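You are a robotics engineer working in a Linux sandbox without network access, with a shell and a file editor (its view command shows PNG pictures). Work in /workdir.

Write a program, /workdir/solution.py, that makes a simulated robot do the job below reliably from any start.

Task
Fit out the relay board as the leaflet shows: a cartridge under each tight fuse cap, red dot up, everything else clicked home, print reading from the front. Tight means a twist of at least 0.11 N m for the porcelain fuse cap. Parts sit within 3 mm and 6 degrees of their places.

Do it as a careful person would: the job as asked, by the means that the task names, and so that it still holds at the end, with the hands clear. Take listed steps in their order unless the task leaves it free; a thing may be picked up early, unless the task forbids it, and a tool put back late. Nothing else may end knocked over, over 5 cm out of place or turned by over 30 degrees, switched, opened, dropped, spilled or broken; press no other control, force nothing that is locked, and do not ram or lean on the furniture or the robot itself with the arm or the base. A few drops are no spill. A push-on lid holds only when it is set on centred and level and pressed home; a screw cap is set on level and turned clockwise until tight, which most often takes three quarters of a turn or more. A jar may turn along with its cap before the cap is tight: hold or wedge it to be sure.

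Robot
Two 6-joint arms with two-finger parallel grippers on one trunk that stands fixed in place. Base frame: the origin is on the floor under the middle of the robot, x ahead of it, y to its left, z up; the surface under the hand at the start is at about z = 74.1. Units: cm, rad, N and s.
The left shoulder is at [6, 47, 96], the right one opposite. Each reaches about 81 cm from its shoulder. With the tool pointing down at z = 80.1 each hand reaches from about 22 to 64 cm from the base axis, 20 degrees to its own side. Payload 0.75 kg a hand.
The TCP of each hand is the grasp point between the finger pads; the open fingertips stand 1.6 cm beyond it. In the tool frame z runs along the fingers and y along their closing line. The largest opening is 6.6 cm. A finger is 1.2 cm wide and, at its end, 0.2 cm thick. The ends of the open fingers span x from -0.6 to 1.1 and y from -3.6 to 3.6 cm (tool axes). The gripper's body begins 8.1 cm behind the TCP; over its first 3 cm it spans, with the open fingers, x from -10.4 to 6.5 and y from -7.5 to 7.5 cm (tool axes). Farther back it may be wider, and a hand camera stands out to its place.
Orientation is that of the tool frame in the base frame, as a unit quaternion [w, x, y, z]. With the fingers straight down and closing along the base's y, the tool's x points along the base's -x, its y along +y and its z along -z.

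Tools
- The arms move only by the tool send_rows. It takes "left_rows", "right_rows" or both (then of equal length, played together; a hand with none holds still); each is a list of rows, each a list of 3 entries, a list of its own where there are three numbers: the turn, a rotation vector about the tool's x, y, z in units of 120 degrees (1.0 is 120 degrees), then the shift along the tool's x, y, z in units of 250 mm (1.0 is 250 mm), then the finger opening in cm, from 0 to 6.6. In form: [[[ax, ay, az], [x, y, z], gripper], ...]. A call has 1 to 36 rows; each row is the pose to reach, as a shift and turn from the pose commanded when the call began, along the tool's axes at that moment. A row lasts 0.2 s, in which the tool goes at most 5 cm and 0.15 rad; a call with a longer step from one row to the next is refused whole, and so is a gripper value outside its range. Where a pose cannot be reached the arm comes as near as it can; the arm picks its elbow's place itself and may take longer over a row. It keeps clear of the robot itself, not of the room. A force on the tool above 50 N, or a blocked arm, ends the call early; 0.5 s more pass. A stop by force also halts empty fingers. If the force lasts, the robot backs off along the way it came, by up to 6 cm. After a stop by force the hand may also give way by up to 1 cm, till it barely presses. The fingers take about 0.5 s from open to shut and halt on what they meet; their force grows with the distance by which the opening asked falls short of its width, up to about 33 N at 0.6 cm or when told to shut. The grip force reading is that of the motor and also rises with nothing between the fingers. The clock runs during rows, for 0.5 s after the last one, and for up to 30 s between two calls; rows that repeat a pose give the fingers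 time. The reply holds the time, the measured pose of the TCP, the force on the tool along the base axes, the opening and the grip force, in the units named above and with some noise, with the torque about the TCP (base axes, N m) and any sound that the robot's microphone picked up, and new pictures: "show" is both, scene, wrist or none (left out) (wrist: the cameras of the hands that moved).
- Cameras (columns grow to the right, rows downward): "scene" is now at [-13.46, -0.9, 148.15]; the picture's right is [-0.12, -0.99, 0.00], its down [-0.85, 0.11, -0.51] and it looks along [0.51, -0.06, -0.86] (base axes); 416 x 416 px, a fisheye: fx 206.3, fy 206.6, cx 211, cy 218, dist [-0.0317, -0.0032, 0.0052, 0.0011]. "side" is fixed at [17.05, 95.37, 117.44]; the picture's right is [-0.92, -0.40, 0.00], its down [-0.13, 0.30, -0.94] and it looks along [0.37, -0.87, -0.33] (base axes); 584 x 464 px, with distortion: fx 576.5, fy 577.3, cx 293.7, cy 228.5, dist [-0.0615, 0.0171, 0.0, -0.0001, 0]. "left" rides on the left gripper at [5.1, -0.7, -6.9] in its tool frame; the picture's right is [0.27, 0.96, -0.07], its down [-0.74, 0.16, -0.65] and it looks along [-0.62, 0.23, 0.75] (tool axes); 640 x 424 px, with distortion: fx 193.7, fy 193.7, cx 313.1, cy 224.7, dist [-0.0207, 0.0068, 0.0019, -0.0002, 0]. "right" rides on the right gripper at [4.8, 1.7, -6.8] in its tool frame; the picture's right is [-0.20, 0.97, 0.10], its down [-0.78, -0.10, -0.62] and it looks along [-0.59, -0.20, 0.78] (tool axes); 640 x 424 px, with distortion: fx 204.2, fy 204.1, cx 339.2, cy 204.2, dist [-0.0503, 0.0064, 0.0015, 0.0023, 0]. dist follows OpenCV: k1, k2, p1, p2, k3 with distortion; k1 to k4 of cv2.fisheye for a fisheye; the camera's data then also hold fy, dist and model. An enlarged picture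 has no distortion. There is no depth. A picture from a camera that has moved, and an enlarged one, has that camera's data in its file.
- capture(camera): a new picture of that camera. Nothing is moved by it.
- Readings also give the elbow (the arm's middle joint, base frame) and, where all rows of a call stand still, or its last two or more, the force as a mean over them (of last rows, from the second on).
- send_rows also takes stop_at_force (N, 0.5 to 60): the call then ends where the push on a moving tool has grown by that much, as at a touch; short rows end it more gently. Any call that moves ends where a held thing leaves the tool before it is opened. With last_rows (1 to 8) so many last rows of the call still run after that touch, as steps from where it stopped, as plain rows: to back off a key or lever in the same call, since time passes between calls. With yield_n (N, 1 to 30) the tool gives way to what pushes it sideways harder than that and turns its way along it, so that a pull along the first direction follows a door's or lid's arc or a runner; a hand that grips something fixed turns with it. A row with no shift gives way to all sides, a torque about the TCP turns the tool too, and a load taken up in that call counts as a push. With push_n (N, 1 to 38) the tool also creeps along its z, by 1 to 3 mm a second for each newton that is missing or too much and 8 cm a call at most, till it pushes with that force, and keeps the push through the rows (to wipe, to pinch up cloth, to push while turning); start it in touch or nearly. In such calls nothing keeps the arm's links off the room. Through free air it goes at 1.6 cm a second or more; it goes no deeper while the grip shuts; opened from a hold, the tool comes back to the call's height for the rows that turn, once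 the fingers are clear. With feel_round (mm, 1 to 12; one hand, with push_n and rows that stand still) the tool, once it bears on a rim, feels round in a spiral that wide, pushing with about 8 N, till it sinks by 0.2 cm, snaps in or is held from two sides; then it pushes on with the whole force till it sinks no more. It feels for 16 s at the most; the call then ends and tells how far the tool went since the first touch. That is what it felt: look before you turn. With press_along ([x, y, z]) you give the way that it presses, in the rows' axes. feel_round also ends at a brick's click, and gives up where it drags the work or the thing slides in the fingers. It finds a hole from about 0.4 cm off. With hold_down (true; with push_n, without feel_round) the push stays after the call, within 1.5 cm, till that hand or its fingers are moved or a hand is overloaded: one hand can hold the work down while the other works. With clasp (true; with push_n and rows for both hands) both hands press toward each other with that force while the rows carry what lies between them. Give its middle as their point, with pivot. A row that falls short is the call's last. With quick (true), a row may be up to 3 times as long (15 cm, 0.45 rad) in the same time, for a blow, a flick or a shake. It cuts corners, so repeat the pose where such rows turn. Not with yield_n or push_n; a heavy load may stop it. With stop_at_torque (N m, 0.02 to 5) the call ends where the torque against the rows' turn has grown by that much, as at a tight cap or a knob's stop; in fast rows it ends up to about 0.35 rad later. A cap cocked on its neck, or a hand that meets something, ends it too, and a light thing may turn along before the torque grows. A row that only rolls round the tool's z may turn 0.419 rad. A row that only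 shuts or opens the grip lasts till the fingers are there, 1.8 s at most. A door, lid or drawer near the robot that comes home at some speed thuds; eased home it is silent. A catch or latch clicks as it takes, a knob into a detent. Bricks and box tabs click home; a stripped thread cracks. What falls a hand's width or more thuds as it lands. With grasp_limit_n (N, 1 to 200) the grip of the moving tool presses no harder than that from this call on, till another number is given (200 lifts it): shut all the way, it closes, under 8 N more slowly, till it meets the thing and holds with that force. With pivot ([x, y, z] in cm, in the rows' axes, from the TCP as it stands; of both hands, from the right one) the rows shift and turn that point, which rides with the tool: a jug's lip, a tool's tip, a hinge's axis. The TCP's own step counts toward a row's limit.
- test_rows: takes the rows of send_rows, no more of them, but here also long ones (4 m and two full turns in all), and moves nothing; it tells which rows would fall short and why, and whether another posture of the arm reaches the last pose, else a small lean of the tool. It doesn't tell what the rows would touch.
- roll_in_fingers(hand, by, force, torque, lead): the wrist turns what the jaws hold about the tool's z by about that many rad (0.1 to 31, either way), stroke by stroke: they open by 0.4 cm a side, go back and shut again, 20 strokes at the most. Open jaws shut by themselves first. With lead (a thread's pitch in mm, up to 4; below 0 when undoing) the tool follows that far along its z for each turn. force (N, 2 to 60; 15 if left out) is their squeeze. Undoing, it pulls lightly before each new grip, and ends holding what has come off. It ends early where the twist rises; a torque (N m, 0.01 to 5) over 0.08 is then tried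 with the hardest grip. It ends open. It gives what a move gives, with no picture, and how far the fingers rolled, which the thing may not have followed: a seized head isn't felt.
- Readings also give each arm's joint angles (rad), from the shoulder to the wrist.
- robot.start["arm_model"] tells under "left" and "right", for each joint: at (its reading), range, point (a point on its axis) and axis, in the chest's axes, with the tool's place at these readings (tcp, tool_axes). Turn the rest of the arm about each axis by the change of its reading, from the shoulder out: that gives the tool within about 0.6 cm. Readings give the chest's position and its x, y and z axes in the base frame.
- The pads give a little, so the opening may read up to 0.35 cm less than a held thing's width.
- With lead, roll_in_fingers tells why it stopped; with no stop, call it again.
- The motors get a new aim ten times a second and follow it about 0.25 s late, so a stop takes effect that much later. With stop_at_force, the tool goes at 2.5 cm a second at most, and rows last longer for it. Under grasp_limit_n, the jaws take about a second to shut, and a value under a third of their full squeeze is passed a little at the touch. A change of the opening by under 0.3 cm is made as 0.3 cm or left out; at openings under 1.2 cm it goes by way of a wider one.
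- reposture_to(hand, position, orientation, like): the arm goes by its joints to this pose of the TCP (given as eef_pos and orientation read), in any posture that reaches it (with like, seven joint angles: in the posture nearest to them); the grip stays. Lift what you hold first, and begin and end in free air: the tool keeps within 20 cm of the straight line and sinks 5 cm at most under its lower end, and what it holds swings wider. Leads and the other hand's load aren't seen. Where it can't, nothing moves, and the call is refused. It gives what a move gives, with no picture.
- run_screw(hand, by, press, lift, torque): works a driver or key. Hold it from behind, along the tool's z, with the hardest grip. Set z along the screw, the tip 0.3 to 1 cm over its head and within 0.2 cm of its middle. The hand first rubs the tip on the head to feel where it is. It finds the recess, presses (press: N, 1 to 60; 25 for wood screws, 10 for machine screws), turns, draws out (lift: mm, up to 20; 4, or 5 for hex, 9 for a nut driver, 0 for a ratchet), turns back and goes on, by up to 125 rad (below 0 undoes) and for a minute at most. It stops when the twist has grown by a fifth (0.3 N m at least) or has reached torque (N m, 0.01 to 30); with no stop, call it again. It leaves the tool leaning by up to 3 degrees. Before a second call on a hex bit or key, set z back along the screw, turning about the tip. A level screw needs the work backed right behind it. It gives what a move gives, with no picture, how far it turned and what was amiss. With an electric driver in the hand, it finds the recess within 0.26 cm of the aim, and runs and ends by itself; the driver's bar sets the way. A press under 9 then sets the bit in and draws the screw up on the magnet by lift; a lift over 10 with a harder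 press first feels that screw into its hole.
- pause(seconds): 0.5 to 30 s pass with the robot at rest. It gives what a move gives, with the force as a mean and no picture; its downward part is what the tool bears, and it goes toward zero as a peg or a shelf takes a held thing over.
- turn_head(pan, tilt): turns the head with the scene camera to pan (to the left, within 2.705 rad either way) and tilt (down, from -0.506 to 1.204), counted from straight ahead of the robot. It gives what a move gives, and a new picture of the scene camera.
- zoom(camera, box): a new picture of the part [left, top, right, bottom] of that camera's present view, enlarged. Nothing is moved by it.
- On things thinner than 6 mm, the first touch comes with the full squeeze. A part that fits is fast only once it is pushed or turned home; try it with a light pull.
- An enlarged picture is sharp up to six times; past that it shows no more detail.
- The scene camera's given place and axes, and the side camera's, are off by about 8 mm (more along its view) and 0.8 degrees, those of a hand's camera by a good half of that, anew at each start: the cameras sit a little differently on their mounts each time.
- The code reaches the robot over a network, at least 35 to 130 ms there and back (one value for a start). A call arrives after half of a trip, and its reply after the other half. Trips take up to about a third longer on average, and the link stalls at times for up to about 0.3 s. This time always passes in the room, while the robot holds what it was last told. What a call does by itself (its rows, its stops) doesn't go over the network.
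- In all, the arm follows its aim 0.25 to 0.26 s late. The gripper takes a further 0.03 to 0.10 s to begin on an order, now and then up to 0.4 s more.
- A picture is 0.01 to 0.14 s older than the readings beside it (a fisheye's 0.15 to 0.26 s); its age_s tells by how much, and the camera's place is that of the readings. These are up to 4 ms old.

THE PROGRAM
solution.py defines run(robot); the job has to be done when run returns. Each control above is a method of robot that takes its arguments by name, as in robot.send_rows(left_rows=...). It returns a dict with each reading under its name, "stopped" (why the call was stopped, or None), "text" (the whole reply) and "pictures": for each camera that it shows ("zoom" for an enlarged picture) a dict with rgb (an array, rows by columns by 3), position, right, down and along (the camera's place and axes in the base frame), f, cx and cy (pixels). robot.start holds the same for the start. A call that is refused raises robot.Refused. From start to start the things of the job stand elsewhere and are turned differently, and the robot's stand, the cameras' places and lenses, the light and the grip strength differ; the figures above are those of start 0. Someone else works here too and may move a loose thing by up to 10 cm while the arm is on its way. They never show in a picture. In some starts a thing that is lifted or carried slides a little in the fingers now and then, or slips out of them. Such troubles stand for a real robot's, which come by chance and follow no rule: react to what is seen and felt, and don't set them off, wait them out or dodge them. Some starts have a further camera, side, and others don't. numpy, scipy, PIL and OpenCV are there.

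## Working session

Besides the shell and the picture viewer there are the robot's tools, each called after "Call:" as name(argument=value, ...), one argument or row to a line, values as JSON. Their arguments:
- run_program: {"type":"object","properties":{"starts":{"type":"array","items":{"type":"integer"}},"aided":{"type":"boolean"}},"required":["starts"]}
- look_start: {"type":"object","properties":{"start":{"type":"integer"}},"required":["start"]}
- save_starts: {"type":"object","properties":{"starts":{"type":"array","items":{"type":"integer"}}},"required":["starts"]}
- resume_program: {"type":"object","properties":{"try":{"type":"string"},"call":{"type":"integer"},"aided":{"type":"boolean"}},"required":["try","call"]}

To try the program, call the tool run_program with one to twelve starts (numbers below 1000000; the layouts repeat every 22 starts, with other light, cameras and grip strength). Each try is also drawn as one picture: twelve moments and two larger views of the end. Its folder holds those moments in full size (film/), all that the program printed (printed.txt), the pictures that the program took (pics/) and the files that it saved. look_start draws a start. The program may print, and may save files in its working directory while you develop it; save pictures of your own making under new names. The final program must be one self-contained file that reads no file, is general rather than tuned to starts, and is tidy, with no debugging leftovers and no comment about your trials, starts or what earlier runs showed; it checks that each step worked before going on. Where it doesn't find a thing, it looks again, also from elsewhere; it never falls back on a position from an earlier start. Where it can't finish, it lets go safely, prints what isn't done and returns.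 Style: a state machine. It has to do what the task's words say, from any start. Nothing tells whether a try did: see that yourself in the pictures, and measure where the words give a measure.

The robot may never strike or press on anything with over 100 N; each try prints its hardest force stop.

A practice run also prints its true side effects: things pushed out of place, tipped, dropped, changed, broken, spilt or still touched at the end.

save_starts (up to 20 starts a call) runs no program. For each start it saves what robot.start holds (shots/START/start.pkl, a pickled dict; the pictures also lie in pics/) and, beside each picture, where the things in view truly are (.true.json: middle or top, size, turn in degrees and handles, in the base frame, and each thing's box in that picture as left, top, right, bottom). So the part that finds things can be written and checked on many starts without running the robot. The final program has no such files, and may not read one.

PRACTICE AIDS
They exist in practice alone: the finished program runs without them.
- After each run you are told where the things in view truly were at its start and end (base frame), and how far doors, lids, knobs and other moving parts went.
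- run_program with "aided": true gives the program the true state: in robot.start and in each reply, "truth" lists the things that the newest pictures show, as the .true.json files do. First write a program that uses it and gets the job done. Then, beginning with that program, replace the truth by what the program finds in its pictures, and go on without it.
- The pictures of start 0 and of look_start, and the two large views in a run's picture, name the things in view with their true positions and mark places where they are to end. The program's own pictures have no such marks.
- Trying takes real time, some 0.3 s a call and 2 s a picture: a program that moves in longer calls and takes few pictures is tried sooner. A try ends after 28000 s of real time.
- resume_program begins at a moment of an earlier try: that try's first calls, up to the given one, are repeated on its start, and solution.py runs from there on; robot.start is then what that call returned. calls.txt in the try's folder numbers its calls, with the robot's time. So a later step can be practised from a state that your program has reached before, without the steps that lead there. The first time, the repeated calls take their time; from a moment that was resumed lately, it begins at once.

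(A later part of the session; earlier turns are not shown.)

```bash
cd /workdir && grep -h "SETBACK.*left the tool" runs/0[12]*/log.txt | awk '{printf "%s ",$5}'; echo; dev/lg.sh 026_start19 560 606 260; echo; dev/lg.sh 026_start28 377 417 | cut -c1-100; dev/lg.sh 026_start28 545 580 | cut -c1-100
```

```text
8 7 5 11 5 4 13 9 
#563 inspect timer fit right cost 10.21 tilt 60 [ 37.49 -13.98]
 seen 1.48 [2.2 2.6 0.0 -0.0 0.0 -0.4] lean 0
#565 take
#570 carry
 hold [-0.2 0.2 -0.5 0.1 0.0 -0.0] 0.60 0.55 w 4.10 4.12
#572 align
 bring 1.84 at 1.95 [ 0.31 -1.2 ] F [-0.2 -0.3 -3. ]
 hold [-0.0 -0.0 -0.2 0.1 -0.1 0.0] 0.58 0.59 w 4.10 4.12
 board [-0.2 1.1 1.2 0.3 0.1 0.1] 0.74
#579 insert
#580 press
 push 8 h -0.00 [ 1. 0.39 2.57 -0.01 -0.15 -0.17] F [ 2.35 2.67 10.81]
 push 15 h -0.03 [ 0.66 0.45 0.29 0.15 -0.01 -0.26] F [ 2.46 2.72 18.37]
 push 22 h -0.12 [ 0.69 0.71 0.93 0.38 0.05 -0.22] F [ 1.57 1.96 25.33]
 #584 send_rows: right hand out of reach, approached as far as the arm can: row 3 (row 3: joint 2 at its end (1 is at the shoulder); short by 0.8 cm and 0.017 rad) | heard: snap
SETBACK the arm fell short
#584 recover
 #586 send_rows: stopped in row 5 (right hand): the force on the tool passed its limit at 51 N (the readings are from after the stop); the commanded pose is now the measured one
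SETBACK stopped in row 5 (right hand): the force on the tool passed its limit at 51 N (the readings are from after the stop); the commanded pose is now the measured one
#586 recover
#589 survey
 missing [('timer', 1)]
#600 inspect timer fit right cost 14.99 tilt 55 [62.25 -0.65]
 seen 1.46 [-0.1 1.8 2.3 1.1 -0.1 -0.9] lean 1
#602 take
SETBACK a pose is out of reach
#605 recover

#377 inspect fuse cap fit left cost 3.57 tilt 30 [68.45 25.96]
 seen 1.78 [-0.4 0.8 -0.0 -0.0 -0.0 -0.0] lean 0
#379 take
#385 carry
 hold [-0.3 -0.0 -0.5 0.0 -0.0 0.0] 0.76 0.79 w 3.42 3.55
#387 align
 bring 4.40 at 4.47 [-0.42 0.7 ] F [ 0.8 -0.2 -0.1]
 hold [0.0 0.2 0.0 0.0 -0.1 -0.0] 0.69 0.67 w 3.42 3.55
 board [0.3 0.2 -0.2 -0.0 0.0 0.0] 0.70
#402 insert
 push 5 h 3.63 [-0.65 0.74 0.3 -0.21 0.23 0.52] F [ 1.05 -1.01 11.49]
#404 align
 bring 4.40 at 4.14 [0.8 0. ] F [ 2.9 -1.1 -2.5]
 hold [0.5 0.1 0.6 0.1 -0.0 -0.1] 0.63 0.71 w 3.42 3.55
 board [0.2 0.2 0.1 0.1 -0.0 0.1] 0.72
#408 insert
 push 5 h 3.67 [-1.29 -0.12 0.33 -0.41 0.26 0.76] F [ 0.79 -0.17 12.19]
#410 align
 bring 4.40 at 4.06 [1.06 0.04] F [ 1.2 0.1 -3.9]
 hold [-0.5 -0.3 -0.3 0.0 0.3 -0.0] 0.73 0.73 w 3.42 3.55
 board [0.2 0.0 0.0 0.1 -0.1 0.1] 0.73
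#415 insert
 push 5 h 3.65 [-1.01 1.06 0.21 -0.52 0.28 0.61] F [ 0.71 -0.35 11.92]
#417 align
#417 put_aside
#417 carry
 hold [-0.2 0.0 -0.3 0.0 0.1 -0.0] 0.77 0.79 w 3.42 3.55
#550 carry
 hold [0.4 -0.0 -0.3 -0.0 0.0 0.0] 0.77 0.80 w 3.38 3.55
#553 align
 bring 4.40 at 4.15 [ 0.63 -1.11] F [-2.5 1.2 -0.2]
 hold [-0.4 -0.0 -0.3 0.0 0.2 -0.0] 0.80 0.80 w 3.38 3.55
 board [0.0 0.4 -0.4 -0.0 0.1 -0.1] 0.70
#563 insert
 push 5 h 3.70 [-3.01 -1.45 0.16 0.04 0.57 -0.13] F [ 2.16 -0.63 12.09]
#565 align
 bring 4.40 at 4.25 [0.6 0.25] F [-0.1 1. -3. ]
 hold [0.3 -0.0 0.0 -0.0 0.1 -0.0] 0.79 0.78 w 3.38 3.55
 board [0.1 0.3 -0.3 -0.0 0.1 -0.0] 0.75
#568 insert
#570 screw
 push 3 h 1.27 [ 0.04 -0.05 0.1 -0.11 0.07 -0.05] F [-1.05 0.99 4.77]
 TWIST [ 0.08 0.04 0.07 0.05 -0.03 0.06 -0.04 0.07 0.08 0.04 0.02 0.07] [0.28 0.3 ] 1365.00 1.27
```

```bash
cd /workdir && dev/lg.sh 026_start28 52 180 | grep -E "inspect|push|VERD|hold" | cut -c1-100; cat tmp/v1.py; python tmp/v1.py 2 026_start28:390 026_start28:391 026_start19:620 026_start19:624
```

```text
#52 inspect fuse cartridge fit left cost 2.10 tilt 30 [44.91 27.26]
#72 inspect fuse cartridge fit left cost 2.10 tilt 30 [51.36 46.56]
 hold [-0.3 0.2 -0.1 0.1 0.1 -0.0] 0.68 0.69 w 2.05 2.22
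 hold [0.2 -0.4 0.7 -0.1 0.1 0.1] 0.78 0.78 w 2.05 2.22
 push 8 h 0.13 [ 1.54 -1.59 7.02 -0.33 -0.1 0.16] F [ 6.53 -4.58 5.87]
 push 15 h 0.04 [ 1.5 -1.37 0.9 -0.39 -0.16 0.13] F [ 4.15 -2.88 18.97]
 push 0 h 0.06 [ 1.6 -1.05 -0.19 -0.33 -0.29 0.03] F [-6.3 4.14 4.41]
 VERDICT fuse cartridge ok [-0.04 -0.01 -1.45 0.02 -0.56 -0.31] 0.75 True
#117 inspect fuse cartridge fit left cost 1.59 tilt 20 [55.56 27.2 ]
 hold [1.0 0.5 -0.4 0.0 -0.5 -0.0] 0.79 0.79 w 2.05 2.22
 hold [0.6 -0.8 0.6 -0.1 0.1 0.1] 0.77 0.75 w 2.05 2.22
 push 8 h -0.02 [ 1.62 -0.71 7.25 -0.36 -0.25 -0.1 ] F [ 5.17 -3.06 8.34]
 push 15 h -0.06 [ 0.67 -0.69 0.44 -0.12 -0.02 -0.15] F [ 2.89 -1.52 21.31]
 push 0 h -0.03 [ 0.76 -0.67 -0.29 -0.1 0. -0.07] F [-2.5 1.77 8.54]
 VERDICT fuse cartridge ok [-0.14 0.06 -0.31 0. -0.14 -0.01] 0.90 True
#141 inspect fuse cartridge fit left cost 1.25 tilt 10 [44.93 27.24]
 hold [0.6 0.2 -0.2 0.1 -0.2 -0.1] 0.74 0.76 w 2.05 2.22
 hold [-0.1 -0.2 -0.0 0.1 0.2 -0.0] 0.86 0.84 w 2.05 2.22
 push 8 h 0.12 [ 2.36 -1.26 6.94 -0.4 -0.61 0.21] F [ 1. -0.83 6.62]
 push 15 h 0.01 [ 1.94 -1.24 1.12 -0.24 -0.24 0.19] F [ 1.52 -0.98 20.51]
 push 0 h 0.03 [ 2.15 -1.16 -0.2 -0.26 -0.36 -0.03] F [-3.52 1.19 6.54]
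 VERDICT fuse cartridge ok [-0.41 -0.07 -0.59 0.15 -1.2 -0.03] 0.91 True
#166 inspect fuse cap fit left cost 5.83 tilt 35 [59.71 34.56]
 hold [0.3 -0.1 -0.5 0.0 -0.2 -0.0] 0.76 0.72 w 3.42 3.55
 hold [0.1 0.0 -0.1 -0.0 -0.1 -0.0] 0.63 0.64 w 3.42 3.55
import sys;sys.path.insert(0,'dev')
from lib import *
S=module('h');ims=[]
for a in sys.argv[2:]:
    run,n=a.split(':');run=run if '_' in run else '017_start'+run
    d=[d for d in snaps(run,S) if d.n>=int(n) and hasattr(d,'view')][0];b=bench_of(d,S);v=d.get();v.name=f'{a} #{d.n}'
    p=b.parts[d.cur];P=p.place if d.hold is None else d.tool@d.hold
    ims.append(overlay(S,v,[(p.kind.shape,P)],1,[(S.fingers_shape(d.width),d.tool),*b.scene(p)]));print(a,d.scale,v.size)
mont(ims,int(sys.argv[1]))
026_start28:390 1.0565166506489652 [640 422]
026_start28:391 1.0565166506489652 [640 422]
026_start19:620 1.0392488160052613 [640 422]
026_start19:624 1.0392488160052613 [640 422]
```

View /workdir/tmp/m.png

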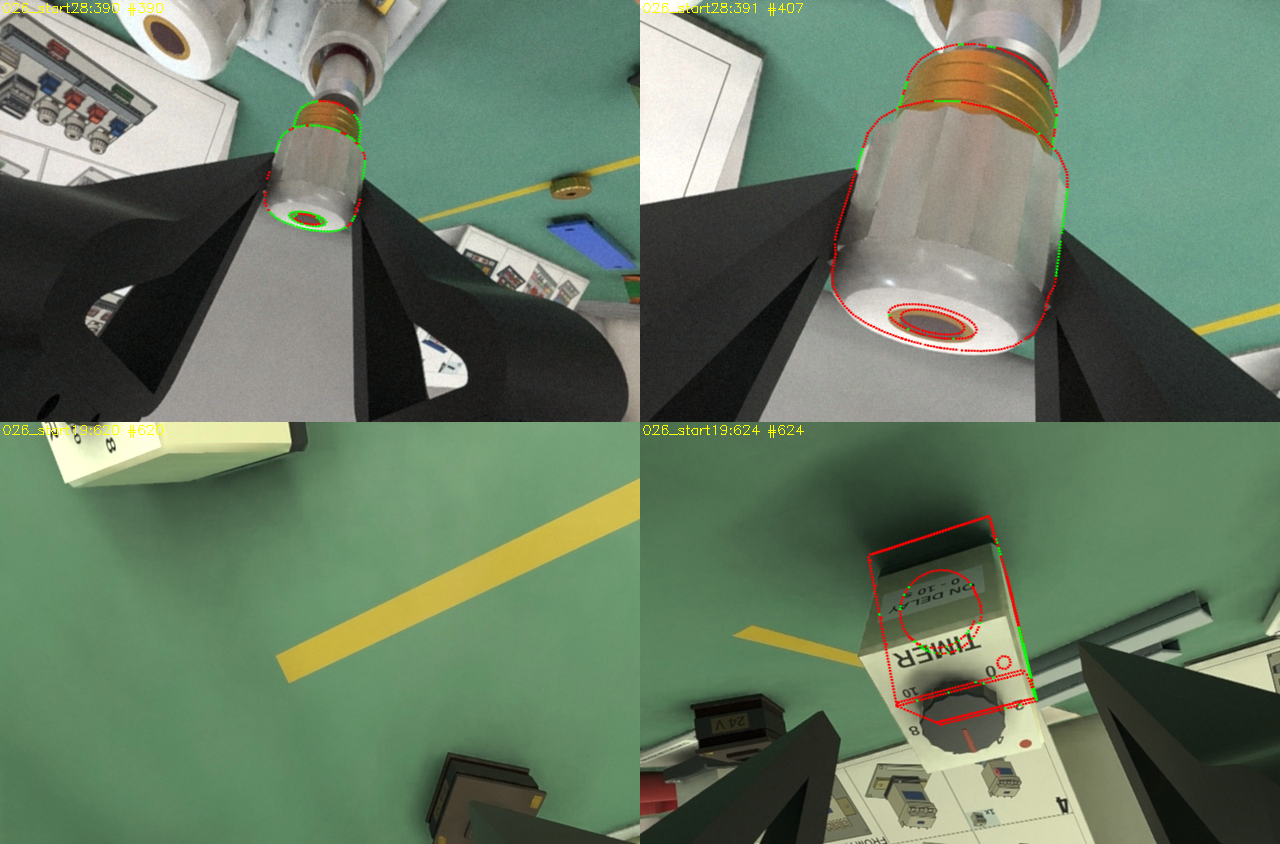

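```bash
cd /workdir && cat > tmp/c1.py <<'E'
import sys;sys.path.insert(0,'dev')
from lib import *
S=module('h')
for run in sorted(os.path.basename(r) for r in glob.glob('runs/'+sys.argv[1]+'*')):
    L=open(f'runs/{run}/log.txt').read().split('\n');st=[(int(l.split()[0][1:]),l.split()[3]) for l in L if l.startswith('#')];D=snaps(run,S);out=[]
    for e,d in zip(D,D[1:]):
        if hasattr(d,'view') and d.cur is not None and d.parts[d.cur][0]==0 and [s for n,s in st if n<e.n][-1]=='verify' and d.n==e.n+1:
            b=bench_of(d,S);p=b.parts[d.cur];F=(S.fingers_shape(d.width),d.tool);sh=p.kind.shape
            B,_=S.fit_edges([e.get()],b.board_shape,b.board,b.board,S.spread(.25,.8,np.linalg.inv(b.board)@d.tool),[F,*b.things()],(8,3));H=B@np.linalg.inv(b.board)@p.place
            P,s=S.fit_edges([d.get().reduced(2)],sh,H,H,S.spread((.05,.05,.2),(2,2,1.5)),[F,*b.scene(p)],(8,4))
            out.append('%s %s %.2f'%(((S.apply(P,(0,0,5))-S.apply(H,(0,0,5)))*10).round(1),((P-H)[:2,3]*10).round(1),s))
    print(run[2:3]+run[9:],*out,sep=' | ')
E
python tmp/c1.py '02[56]' > tmp/a.txt & cat > tmp/c2.py <<'E'
import sys;sys.path.insert(0,'dev')
from lib import *
S=module('h');d=[d for d in snaps('026_start19',S) if hasattr(d,'tiles') and d.n>550][0];b=bench_of(d,S);V=d.get();k=b.kinds[3]
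spots=[S.shift(x,y,b.table) for x,y in S.CELLS if b.off_board((x,y,b.table))>-7]
for s,P in b.find_parts(V,k,spots,10,8)[:3]: print(round(s,2),P[:2,3],S.yaw_of(P)/S.DEG)
P=S.pose((42.9,-19.5,b.table),(0,0,-99*S.DEG));v=S.best_view(V,P[:3,3]);s,Q=S.recognise(v,k,P,1,b.things());print(s,Q[:2,3],v.pixels(P[:3,3]),v.size,v.pixels(S.apply(P,(0,0,6))))
for c in spots:
    if np.linalg.norm((c-P)[:2,3])<10: print(c[:2,3],S.best_view(V,c[:3,3]).pixels(S.apply(P,(0,0,3))))
E
python tmp/c2.py; wait; cat tmp/a.txt
```

```text
1.11 [ 40.6  -18.94] 76.22990206537624
0.89 [ 75.34 -24.29] -83.9654919422482
0.88 [74.89 -4.75] 9.712355028054652
0.6128465520204418 [ 42.96 -19.47] [269.04 133.17] [416 416] [283.07  93.02]
[ 41. -19.] [275.88 113.59]
522 | [-1.4  0.6  0.1] [0.1 0.1] 0.89 | [-2.   0.9  0.3] [-0.  0.] 0.90 | [-0.7  0.3  0.2] [-0.2  0.1] 0.84
523 | [ 0.4 -1.   0.7] [-0.   0.1] 0.83 | [ 0.4 -0.  -0.1] [-0.5  0.1] 0.84 | [-2.8  2.   0.5] [ 0.1 -0.3] 0.84
524 | [-0.3  0.1 -0.3] [-0.1 -0. ] 0.82 | [ 0.1  0.  -0.1] [0.2 0.1] 0.83 | [-0.  -0.  -1.3] [-0.2  0.1] 0.85
525 | [-0.2  0.1 -0.2] [-0.   0.1] 0.90 | [-0.5  0.2 -0.4] [-0.3  0. ] 0.89 | [-0.4 -0.3 -0.1] [-0.1 -0.1] 0.88
526 | [-0.3  0.3 -0.4] [-0.2  0.2] 0.75 | [ 0.  -0.5  0. ] [ 0.1 -0.4] 0.85 | [-0.7  0.2  0.4] [-0.4  0.2] 0.89
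528 | [-0.9  0.5 -0. ] [-0.2  0.2] 0.91 | [-0.6  0.1 -0.1] [-0.2  0.1] 0.90 | [-0.4  0.1  0.4] [-0.2  0. ] 0.87
529 | [-1.3  0.7  0.1] [-0.  0.] 0.82 | [-0.1  0.1 -0.1] [-0.2 -0.1] 0.76 | [-0.3 -0.4 -0.1] [-0.  -0.2] 0.83
530 | [-0.6  0.6 -0.1] [0.  0.1] 0.90 | [-1.1  0.6  0. ] [-0. -0.] 0.80 | [-0.3  0.1 -0.4] [-0.2  0. ] 0.90
619 | [-0.5  0.3 -0.2] [-0.2  0.2] 0.85 | [-2.5  0.8  0.3] [0. 0.] 0.84 | [-1.7  0.4  0.3] [-0.5  0. ] 0.89
624 | [-0.4  0.3 -0.3] [-0.2  0.2] 0.84 | [-0.4  0.1 -0.3] [-0.1  0.1] 0.84 | [ 0.2 -0.  -0.2] [0.1 0. ] 0.84
625 | [ 0.2 -0.1 -0. ] [ 0.1 -0.1] 0.82 | [-0.4  0.3 -0.3] [-0.2  0.1] 0.89 | [-1.1 -0.1  0. ] [-0.7 -0.1] 0.83
628 | [-1.9  1.5  0.3] [-0.1  0.1] 0.91 | [-0.3  0.2 -0.2] [-0.2  0.1] 0.90 | [-1.8  0.7  0.1] [-0.2 -0. ] 0.85
631 | [-1.8  1.3  0.2] [-0.  0.] 0.90 | [-1.7  1.1  0.3] [-0.   0.1] 0.82 | [0.  0.2 0.1] [-0.   0.2] 0.86
632 | [-0.5 -0.1 -0.2] [-0.1  0.1] 0.91 | [-0.5  0.  -0.4] [-0.3  0.1] 0.88 | [-0.5  0.1 -0.5] [-0.3  0.1] 0.85
633 | [-0.1  0.2 -0.2] [0.1 0.1] 0.83 | [-0.4  0.  -0.2] [-0.2  0. ] 0.92 | [-0.3 -0.1  0.2] [ 0. -0.] 0.87
634 | [-1.2  1.   0. ] [-0.1  0. ] 0.93 | [-1.3  0.9  0. ] [-0.1  0.1] 0.81 | [-0.4  0.3 -0.2] [-0.2  0. ] 0.84
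```

```bash
cd /workdir && ls src dev && wc -l src/*
```

```text
dev:
base0.py
build.py
bundle.py
dbg.py
drop.py
ed.py
lg.sh
lib.py
sum.py
tl.py
util.py

src:
a_geometry.py
b_shapes.py
c_models.py
d_vision.py
e_arm.py
f_bench.py
g_plan.py
h_job.py
   76 src/a_geometry.py
   91 src/b_shapes.py
  173 src/c_models.py
  347 src/d_vision.py
  234 src/e_arm.py
  368 src/f_bench.py
  243 src/g_plan.py
  443 src/h_job.py
 1975 total
```

```bash
cd /workdir && cat src/h_*.py
```

```text
# --------------------------------------------------------------------------- the job

HEAD_POSES = [(0.1, 0.85), (-0.25, 0.95), (0.45, 0.75)]
# Where a hand looks at the board from: towards its own side, away, up, then yaw and tilt.
VIEWPOINTS = [(8, -14, 16, 0, 10), (-2, -10, 13, 50, 20), (16, 0, 12, 85, 10), (4, 0, 13, 30, 30),
              (8, -16, 12, -35, 0), (2, -12, 13, 0, 45)]
ATTEMPTS, SEARCHES, SETBACKS = 14, 2, 30
FULL_GRIP, TWISTING_GRIPS = 200, (14, 18, 24, 200)
TIGHT = 0.11


class Head:
    """The scene camera."""

    def __init__(self, robot):
        self.robot, self.poses = robot, itertools.cycle(HEAD_POSES)

    def turn(self):
        pan, tilt = next(self.poses)
        self.picture = self.robot.turn_head(pan=pan, tilt=tilt)["pictures"]["scene"]

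    def look(self, point, radius):
        picture, seen = self.picture, apply(inv(camera_pose(self.picture)), point)
        middle = unit(seen[:2]) * np.arctan2(norm(seen[:2]), seen[2]) * picture["f"] + (picture["cx"], picture["cy"])
        box = zoom_box(picture, middle, radius * picture["f"] / norm(seen))
        return View.of(self.robot.zoom(camera="scene", box=box)["pictures"]["zoom"])


class Job:
    """The state machine. A state is a method that returns the next state; a `Setback` leads to `recover`."""

    def __init__(self, robot):
        self.robot, self.bench, self.head = robot, Bench(), Head(robot)
        self.arms = [Arm(robot, name) for name in ("left", "right")]
        self.attempts, self.searches = collections.Counter(), collections.Counter()
        self.arm, self.setbacks = self.arms[0], 0
        self.wanted = self.seat = self.move = None
        self.hold = None  # the pose of the part in the tool's axes
        self.correction, self.tries, self.is_fast = np.eye(4), 0, False

    def run(self, state):
        while state:
            try:
                state = state()
            except (Setback, self.robot.Refused) as trouble:
                print("Setback:", trouble)
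                state = self.recover

    # ----- shared steps

    def park(self, arm):
        rest = hand_pose((28, 60 * arm.side, 106), 25 * arm.side)
        if norm(arm.error(rest, PAD)[:3]) > 5:
            arm.follow(route(arm, rest, self.bench.obstacles()))

    def travel(self, arm, goal):
        for other in self.arms:
            if other is not arm:
                self.park(other)
        self.arm = arm
        if self.hold is None:
            arm.follow(route(arm, goal, self.bench.obstacles()))
        else:
            load = apply(self.hold, self.move.part.kind.shape.hull())
            arm.follow(route(arm, goal, self.bench.obstacles(self.move.part), load), 0.55)

    def surroundings(self, part):
        return [self.arm.fingers(), *self.bench.scene(part)]

    def is_holding(self):
        return self.hold is not None and self.arm.opening == 0 and abs(self.arm.width + 0.1 - self.move.grasp.width) < 0.4

    def measure_hold(self):
        """Finds how the part sits in the fingers: as before, or slid down and swung about the pads."""
        arm, part, shape = self.arm, self.move.part, self.move.part.kind.shape
        if not self.is_holding():
            raise Setback(f"the {part.kind.name} is not in the fingers")
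        guess, pads = arm.tool @ self.hold, inv(self.hold) @ pose(PAD)
        view, others = arm.look(apply(guess, shape.middle), shape.radius + 1), self.surroundings(part)
        view = view if part.kind.is_slender else view.reduced(2)
        kept = fit_edges([view], shape, guess, guess, spread(0.03, (0.15, 0.3, 0.3), pads), others, (6, 3))
        doubt = spread((0.4, 0.03, 0.4), (0.3, 8, 0.3), pads)
        fits = [fit_edges([view], shape, guess, guess, doubt, others, (24, 12, 6, 3))]
        if kept[1] < 0.45:
            slides = [shift(z=-drop) @ guess @ pads @ turn(y=swing * DEG) @ inv(pads)
                      for drop, swing in itertools.product((0.1, 0.4, 0.8), (-14, -7, 0, 7, 14))]
            fits += [fit_edges([view], shape, slide, guess, doubt, others, (10, 5, 3)) for slide in slides]
        slid = max(fits, key=second)
        self.fits = kept[1], slid[1]
        part.place, share = slid if slid[1] > kept[1] + 0.12 else kept
        self.hold = inv(arm.tool) @ part.place
        return share

    def measure_board(self):
        """The correction that takes the board to where this hand's camera sees it now."""
        bench, view = self.bench, self.arm.look()
        doubt = spread(0.25, 0.8, inv(bench.board) @ self.arm.tool)
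        others = [self.arm.fingers(), *bench.things()]
        place, share = fit_edges([view], bench.board_shape, bench.board, bench.board, doubt, others, (8, 3))
        self.board_share = share
        return place @ inv(bench.board) if share > 0.35 else np.eye(4)

    def tool_for(self, height):
        """The tool's pose that holds the part this far over its goal."""
        return shift(z=height) @ self.correction @ self.move.goal @ inv(self.hold)

    def height(self):
        """How far the held part is over its goal."""
        return -self.arm.error(self.tool_for(0), self.hold[:3, 3])[2]

    @property
    def entry(self):
        """How far over its goal the part meets its socket."""
        kind = self.move.part.kind
        return (kind.entry - kind.home) * self.bench.scale * (self.move.purpose == "fit")

    @property
    def stiff(self):
        """How far over its goal the part may come to a stand when it is well in its socket."""
        return self.move.part.kind.stiff * self.bench.scale

    def is_in_socket(self):
        miss = self.arm.error(self.tool_for(0), self.hold[:3, 3])
        return self.move.purpose == "fit" and norm(miss[:2]) < 0.5 and -miss[2] < self.stiff + 0.2

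    def bring(self, height):
        """Takes the part to a height over its goal; what it has to go sideways, it goes at the higher end."""
        arm, goal, rise = self.arm, self.tool_for(height), height - self.height()
        corner = shift(z=rise) @ arm.tool if rise > 0 else shift(z=-rise) @ goal
        arm.follow(arm.line(arm.tool, corner) + arm.line(corner, goal), 0.3)
        arm.settle(goal, self.hold[:3, 3], 0.15)

    def open_round(self, tool):
        """Opens the fingers as far from the part as there is room beside it."""
        width, obstacles = self.move.grasp.width, self.bench.obstacles(self.move.part)
        gaps = [(obstacles.clearance(apply(tool, finger_points(round(width + 2 * gap, 1))), gap) + 0.2 * gap, gap)
                for gap in np.linspace(FINGER_ROOM, 1, 5)]
        self.arm.grip(width + 2 * max(gaps)[1])

    def shut(self, force):
        for _ in range(2):
            self.arm.grip(0, grasp_limit_n=force)
            if self.is_holding():
                return
        raise Setback(f"the {self.move.part.kind.name} is not between the fingers")

    def push(self, force):
        self.arm.push(self.tool_for(self.height()), self.hold[:3, 3], force)

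    def open_seats(self):
        return [(kind, seat) for kind in self.bench.kinds for seat in self.bench.open_seats(kind)]

    # ----- states

    def wake(self):
        for arm in self.arms:
            arm.find_aim()
            arm.move(shift(z=max(102 - arm.tool[2, 3], 1)) @ arm.tool)
            self.park(arm)
        return self.find_board

    def find_board(self):
        for _ in HEAD_POSES:
            self.head.turn()
            if self.bench.find_board(self.head.look(self.bench.board[:3, 3], 25)):
                return self.calibrate
        print("Nothing is done: the relay board was not found.")
        return None

    def calibrate(self):
        for arm in self.arms:
            for index, (x, y, z, yaw, tilt) in enumerate(VIEWPOINTS):
                arm.opening = 2.5 if index in (0, 4) else OPEN
                self.travel(arm, self.bench.board @ hand_pose((-x * arm.side, y, z), 90 - yaw * arm.side, tilt))
                if arm.opening < OPEN:
                    self.bench.sight_fingers(arm)
                    arm.grip(OPEN)
                self.bench.sight_board(arm)
        return self.survey

    def survey(self):
        bench = self.bench
        for arm in self.arms:
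            self.park(arm)
        self.views = views = [self.head.look((x, y, bench.table), 10) for x in (62, 36) for y in (42, 24, 6, -12, -30)]
        bench.anchor(views)
        bench.take_stock(views)
        return self.choose

    def search(self):
        """Looks for a missing part with the hand cameras: where the bench has changed, then all over it."""
        bench, missing = self.bench, self.bench.missing(self.wanted)
        areas = [(points, 4) for points in bench.changes()] + [([np.r_[cell, bench.table]], CELL_RADIUS) for cell in CELLS]
        lost_at = bench.lost_at.get(self.wanted, bench.board[:3, 3])
        for points, reach in sorted(areas, key=lambda area: (area[1], norm(area[0][0] - lost_at))):
            cost, arm, tool = plan_look(self.arms, np.mean(points, 0), bench.obstacles())
            if np.isinf(cost) or reach == CELL_RADIUS and bench.missing(self.wanted) < missing:
                continue
            arm.opening = OPEN
            self.travel(arm, tool)
            view = arm.look(np.mean(points, 0), reach + 5)
            for kind in filter(bench.missing, bench.kinds):
                spots = [pose(point) @ rest for point in points for rest in kind.rests()]
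                bench.find_parts([view], kind, spots, reach, 6 + 2 * len(points), arm.fingers())
            if not any(map(bench.missing, bench.kinds)):
                break
        bench.map_clutter()
        return self.choose

    def choose(self):
        """Plans the next move for the first open seat. A loose part on the board goes before those on the mat."""
        bench = self.bench
        for kind, seat in self.open_seats():
            is_empty = kind.fastening == "thread" and not any(part.seat == seat for part in bench.parts)
            if self.attempts[kind, seat] >= ATTEMPTS or is_empty:
                continue
            loose = [part for part in bench.parts if part.kind is kind and not part.seat]
            moves = [plan_move(bench, self.arms, part, seat) for part in loose]
            move = cheapest(move for move in moves if move and bench.off_board(move.part.middle) < 0) or cheapest(moves)
            self.wanted, self.seat = kind, seat
            if not move and self.searches[kind] < SEARCHES:
                self.searches[kind] += 1
                return self.search if bench.missing(kind) else self.survey
            clearings = (move for part in loose for move in plan_clearing(bench, self.arms, part) if move)
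            if move := move or next(clearings, None):
                self.attempts[kind, seat] += 1
                self.move, self.searches[kind] = move, 0
                return self.inspect
        return self.finish

    def inspect(self):
        """Looks at the part from just before it: it may not be where it was."""
        part, arm, shape = self.move.part, self.move.grasp.arm, self.move.part.kind.shape

        def refine(place):
            doubt = spread((0.3, 0.3, 0.04), (0.3, 0.3, 3), shape.level(place))
            return fit_edges([view], shape, place, place, doubt, others, (6, 3))

        arm.opening = OPEN
        self.travel(arm, self.move.start @ shift(z=-HOVER))
        view, others = arm.look(part.middle, 1.4 * shape.radius + 1.5), self.surroundings(part)
        place, share = refine(part.place)
        if share < 0.5 or self.bench.off_board(part.middle) > 0:
            score, place = recognise(view, part.kind, part.place, 2, others, True)
            place, _ = refine(place)
            if score < (LIKELY if part.is_near(place) else CERTAIN):
                self.bench.forget(part)
                return self.survey
        if part.kind.make is cartridge_shape and (inv(place) @ view.camera)[2, 3] > shape.high[2] + 2:
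            if redness(view, place, shape) < 0.2:
                place = place @ pose(2 * shape.middle, (np.pi, 0, 0))
        is_as_planned, part.place = part.is_near(place), place
        return self.choose if not is_as_planned else self.drag if self.move.purpose == "drag" else self.take

    def drag(self):
        arm, touch = self.arm, self.move.grasp
        start, end = self.move.start, self.move.goal @ touch.pose
        arm.grip(touch.width)
        arm.move(shift(z=1) @ start)
        for place, height in ((start, -0.7), (end, -0.7), (end, 3)):
            arm.move(shift(z=height) @ place, 0.2, free=False)
        return self.survey

    def take(self):
        arm, grasp, tool = self.arm, self.move.grasp, self.move.start
        self.open_round(tool)
        arm.settle(tool @ shift(z=-2.6), PAD, 0.15)
        arm.settle(tool, PAD, 0.08, 0.13)
        self.hold, self.correction, self.tries, arm.sounds = inv(grasp.pose), np.eye(4), 0, ""
        self.shut(FULL_GRIP)
        missed = inv(arm.tool) @ tool
        self.hold = pose(apply(missed, PAD) * [1, 0, 1], (0, to_vector(missed)[4], 0)) @ inv(grasp.pose @ pose(PAD))
        return self.fasten if self.is_in_socket() else self.carry

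    def carry(self):
        self.travel(self.arm, self.tool_for(self.entry + 3))
        self.measure_hold()
        return self.align if self.move.purpose == "fit" else self.set_down

    def set_down(self):
        self.bring(0.8)
        self.measure_hold()
        self.arm.move(self.tool_for(-0.15), 0.15, free=False)
        self.push(1)
        return self.release

    def put_aside(self):
        """The part cannot be fitted as it is held: it goes to a free spot, to be taken anew."""
        self.bench.mishaps.append(self.move.goal @ self.move.grasp.pose)
        part, kind, obstacles = self.move.part, self.move.part.kind, self.bench.obstacles(self.move.part)
        grasp = dataclasses.replace(self.move.grasp, pose=inv(self.hold))
        spots = [(*rate(grasp, kind, shift(z=0.5) @ spot, obstacles), spot) for spot in free_spots(kind, kind.rests(), obstacles)]
        cost, spin, spot = min(spots, key=lambda option: option[0] + 20 * lean_of(option[2]))
        self.move, self.correction = Move(part, grasp, spin, spot @ spin, cost), np.eye(4)
        return self.carry

    def align(self):
        arm, grasp, obstacles = self.arm, self.move.grasp, self.bench.obstacles(self.move.part)
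        if self.tries > 2 or np.isinf(strain(arm, arm.within_reach(self.tool_for(0.4), 0.6), grasp.width, obstacles)):
            return self.put_aside
        self.tries += 1
        self.bring(self.entry + 0.7)
        if self.measure_hold() < 0.25:
            return self.put_aside
        self.correction = self.measure_board()
        arm.settle(self.tool_for(self.entry + 0.55), self.hold[:3, 3])
        return self.insert

    def insert(self):
        self.arm.sounds = ""
        self.arm.move(self.tool_for(self.entry - 0.65), 0.15, free=False)
        if self.height() > self.entry - 0.27:
            self.push(5)
        if self.height() > max(self.entry - 0.27, self.stiff):
            return self.align
        if self.height() > self.stiff + 0.1:
            self.arm.move(self.tool_for(self.stiff - 0.15), 0.15, free=False)
        return self.fasten

    def fasten(self):
        self.is_fast = False
        return self.screw if self.move.part.kind.fastening == "thread" else self.press

    def press(self):
        """Presses harder step by step, and once more when the part is home. One that jams is lifted and set anew."""
        arm, clicks = self.arm, self.move.part.kind.fastening == "click"
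        for force in (8, 15, 22, 29, 35):
            was_fast = self.is_fast
            self.push(force)
            self.is_fast = arm.has_snapped if clicks else self.height() < 0.2
            if was_fast or norm(arm.force) > 41 or force > 8 and not self.is_fast and self.height() > self.stiff:
                break
        self.push(0)
        self.is_fast = arm.has_snapped if clicks else self.is_fast
        return self.release if self.is_fast else self.align

    def screw(self):
        """Turns the cap stroke by stroke, till the fingers slip on it at well over the torque asked for."""
        arm, grasp = self.arm, self.move.grasp
        _, start, end = stroke_range(grasp, self.move.goal, self.bench.obstacles(self.move.part))
        self.push(3)
        if not self.is_in_socket():
            return self.align
        top, lead = self.height(), THREAD_LENGTH * self.bench.scale / (2 * np.pi * THREAD_TURNS)
        yaws, turned, idle, twists = np.linspace(start, end, 16), 0.0, [0.08], []

        def tool(yaw, angle):
            return shift(z=max(top - lead * angle, 0)) @ self.correction @ self.move.goal @ turn(z=yaw) @ inv(self.hold)

        def sweep(yaws, angles):
            arm.follow([arm.reach(tool(*step)) for step in zip(yaws, angles)], 0.9, free=False)
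            return arm.torque[2]

        while len(twists) < 8 and sum(twist > 1.8 * TIGHT for twist in twists) < 2:
            if turned:
                arm.grip(grasp.width + 2.5 * FINGER_ROOM)
                self.hold = inv(grasp.pose)
                sweep(yaws[::-1], np.full(len(yaws), turned))
                arm.settle(tool(start, turned), PAD, 0.15, 0.25)
            self.shut(TWISTING_GRIPS[len(twists) // 2])
            angles = turned + start - yaws
            turned = angles[-1]
            if lead * turned < top and idle[-1] < np.median(idle) + TIGHT:
                idle.append(sweep(yaws, angles))
            else:
                twists.append(max(map(sweep, np.split(yaws, 4), np.split(angles, 4))) - np.median(idle))
        self.twists = np.round(idle, 2), np.round(twists, 2), turned / DEG, top
        self.is_fast = max(twists) > 1.4 * TIGHT
        return self.release

    def release(self):
        """Opens, takes back what the hand has sprung aside, and draws the fingers off."""
        arm, tool = self.arm, self.arm.tool
        self.move.part.place, self.hold = self.move.goal, None
        self.open_round(tool)
        arm.settle(tool, PAD, 0.15, 0.6)
        arm.move(tool @ shift(z=-HOVER + 1), free=False)
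        return self.verify if self.move.purpose == "fit" else self.choose

    def verify(self):
        """Measures the part in its seat, now that the fingers have let go."""
        arm, part, shape = self.arm, self.move.part, self.move.part.kind.shape
        arm.grip(arm.opening + 1.5)
        home = self.measure_board() @ part.place
        view, others = arm.look(part.middle, shape.radius + 1.5), self.surroundings(part)
        view = view if part.kind.is_slender else view.reduced(2)
        fits = [fit_edges([view], shape, guess, guess, spread((0.03, 0.03, 0.2), (0.4, 0.4, 1.5)), others, (8, 4))
                for guess in (home, shift(z=0.35) @ home)]
        place, share = max(fits, key=lambda fit: fit[1] - 0.15 * fit[0][2, 3])
        error = to_vector(inv(home) @ place)
        self.verdict = error * np.repeat([10, 57], 3), share, self.is_fast
        is_fast = self.is_fast and (arm.has_snapped or "pop" not in arm.sounds)
        if is_fast and share > 0.35 and norm(error[:2]) < 0.25 and error[2] < 0.22 and norm(error[3:]) < 5 * DEG:
            part.seat = self.seat
        else:
            part.place = part.place @ from_vector(error)
        return self.choose

    def recover(self):
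        """Gets the hand free, with the part unless that is in its socket, and takes stock."""
        arm, self.setbacks = self.arm, self.setbacks + 1
        if self.setbacks > SETBACKS + 4:
            return self.report
        if self.move and not self.is_holding():
            self.bench.mishaps.append(self.move.start)
        if self.hold is not None and self.is_in_socket():
            self.move.part.place, self.hold = shift(z=self.height()) @ self.move.goal, None
        elif self.hold is not None and not self.is_holding():
            self.bench.forget(self.move.part)
            self.hold = None
        elif self.hold is not None and self.setbacks >= SETBACKS:
            return self.let_go
        if self.hold is None:
            arm.grip(arm.width + 2 * FINGER_ROOM)
        if arm.tool[2, 3] < self.bench.table + 14:
            arm.move(shift(z=4) @ arm.tool, free=False)
        if not arm.aim_known:
            arm.find_aim()
        return self.put_aside if self.hold is not None else self.survey if self.setbacks < SETBACKS else self.finish

    def let_go(self):
        """Lowers a part that cannot be put anywhere till it touches down; `recover` then opens the fingers."""
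        arm, self.hold = self.arm, None
        arm.send(arm.line(arm.tool, shift(z=self.bench.table + 2 - arm.tool[2, 3]) @ arm.tool), stop_at_force=15)
        return self.recover

    def finish(self):
        for arm in self.arms:
            self.park(arm)
        return self.report

    def report(self):
        for kind, seat in self.open_seats():
            print(f"Not done: {kind.name} {sorted(kind.seats).index(seat) + 1} of {len(kind.seats)}.")
        if not self.open_seats():
            print("The relay board is fitted out.")


def run(robot):
    job = Job(robot)
    job.run(job.wake)
```

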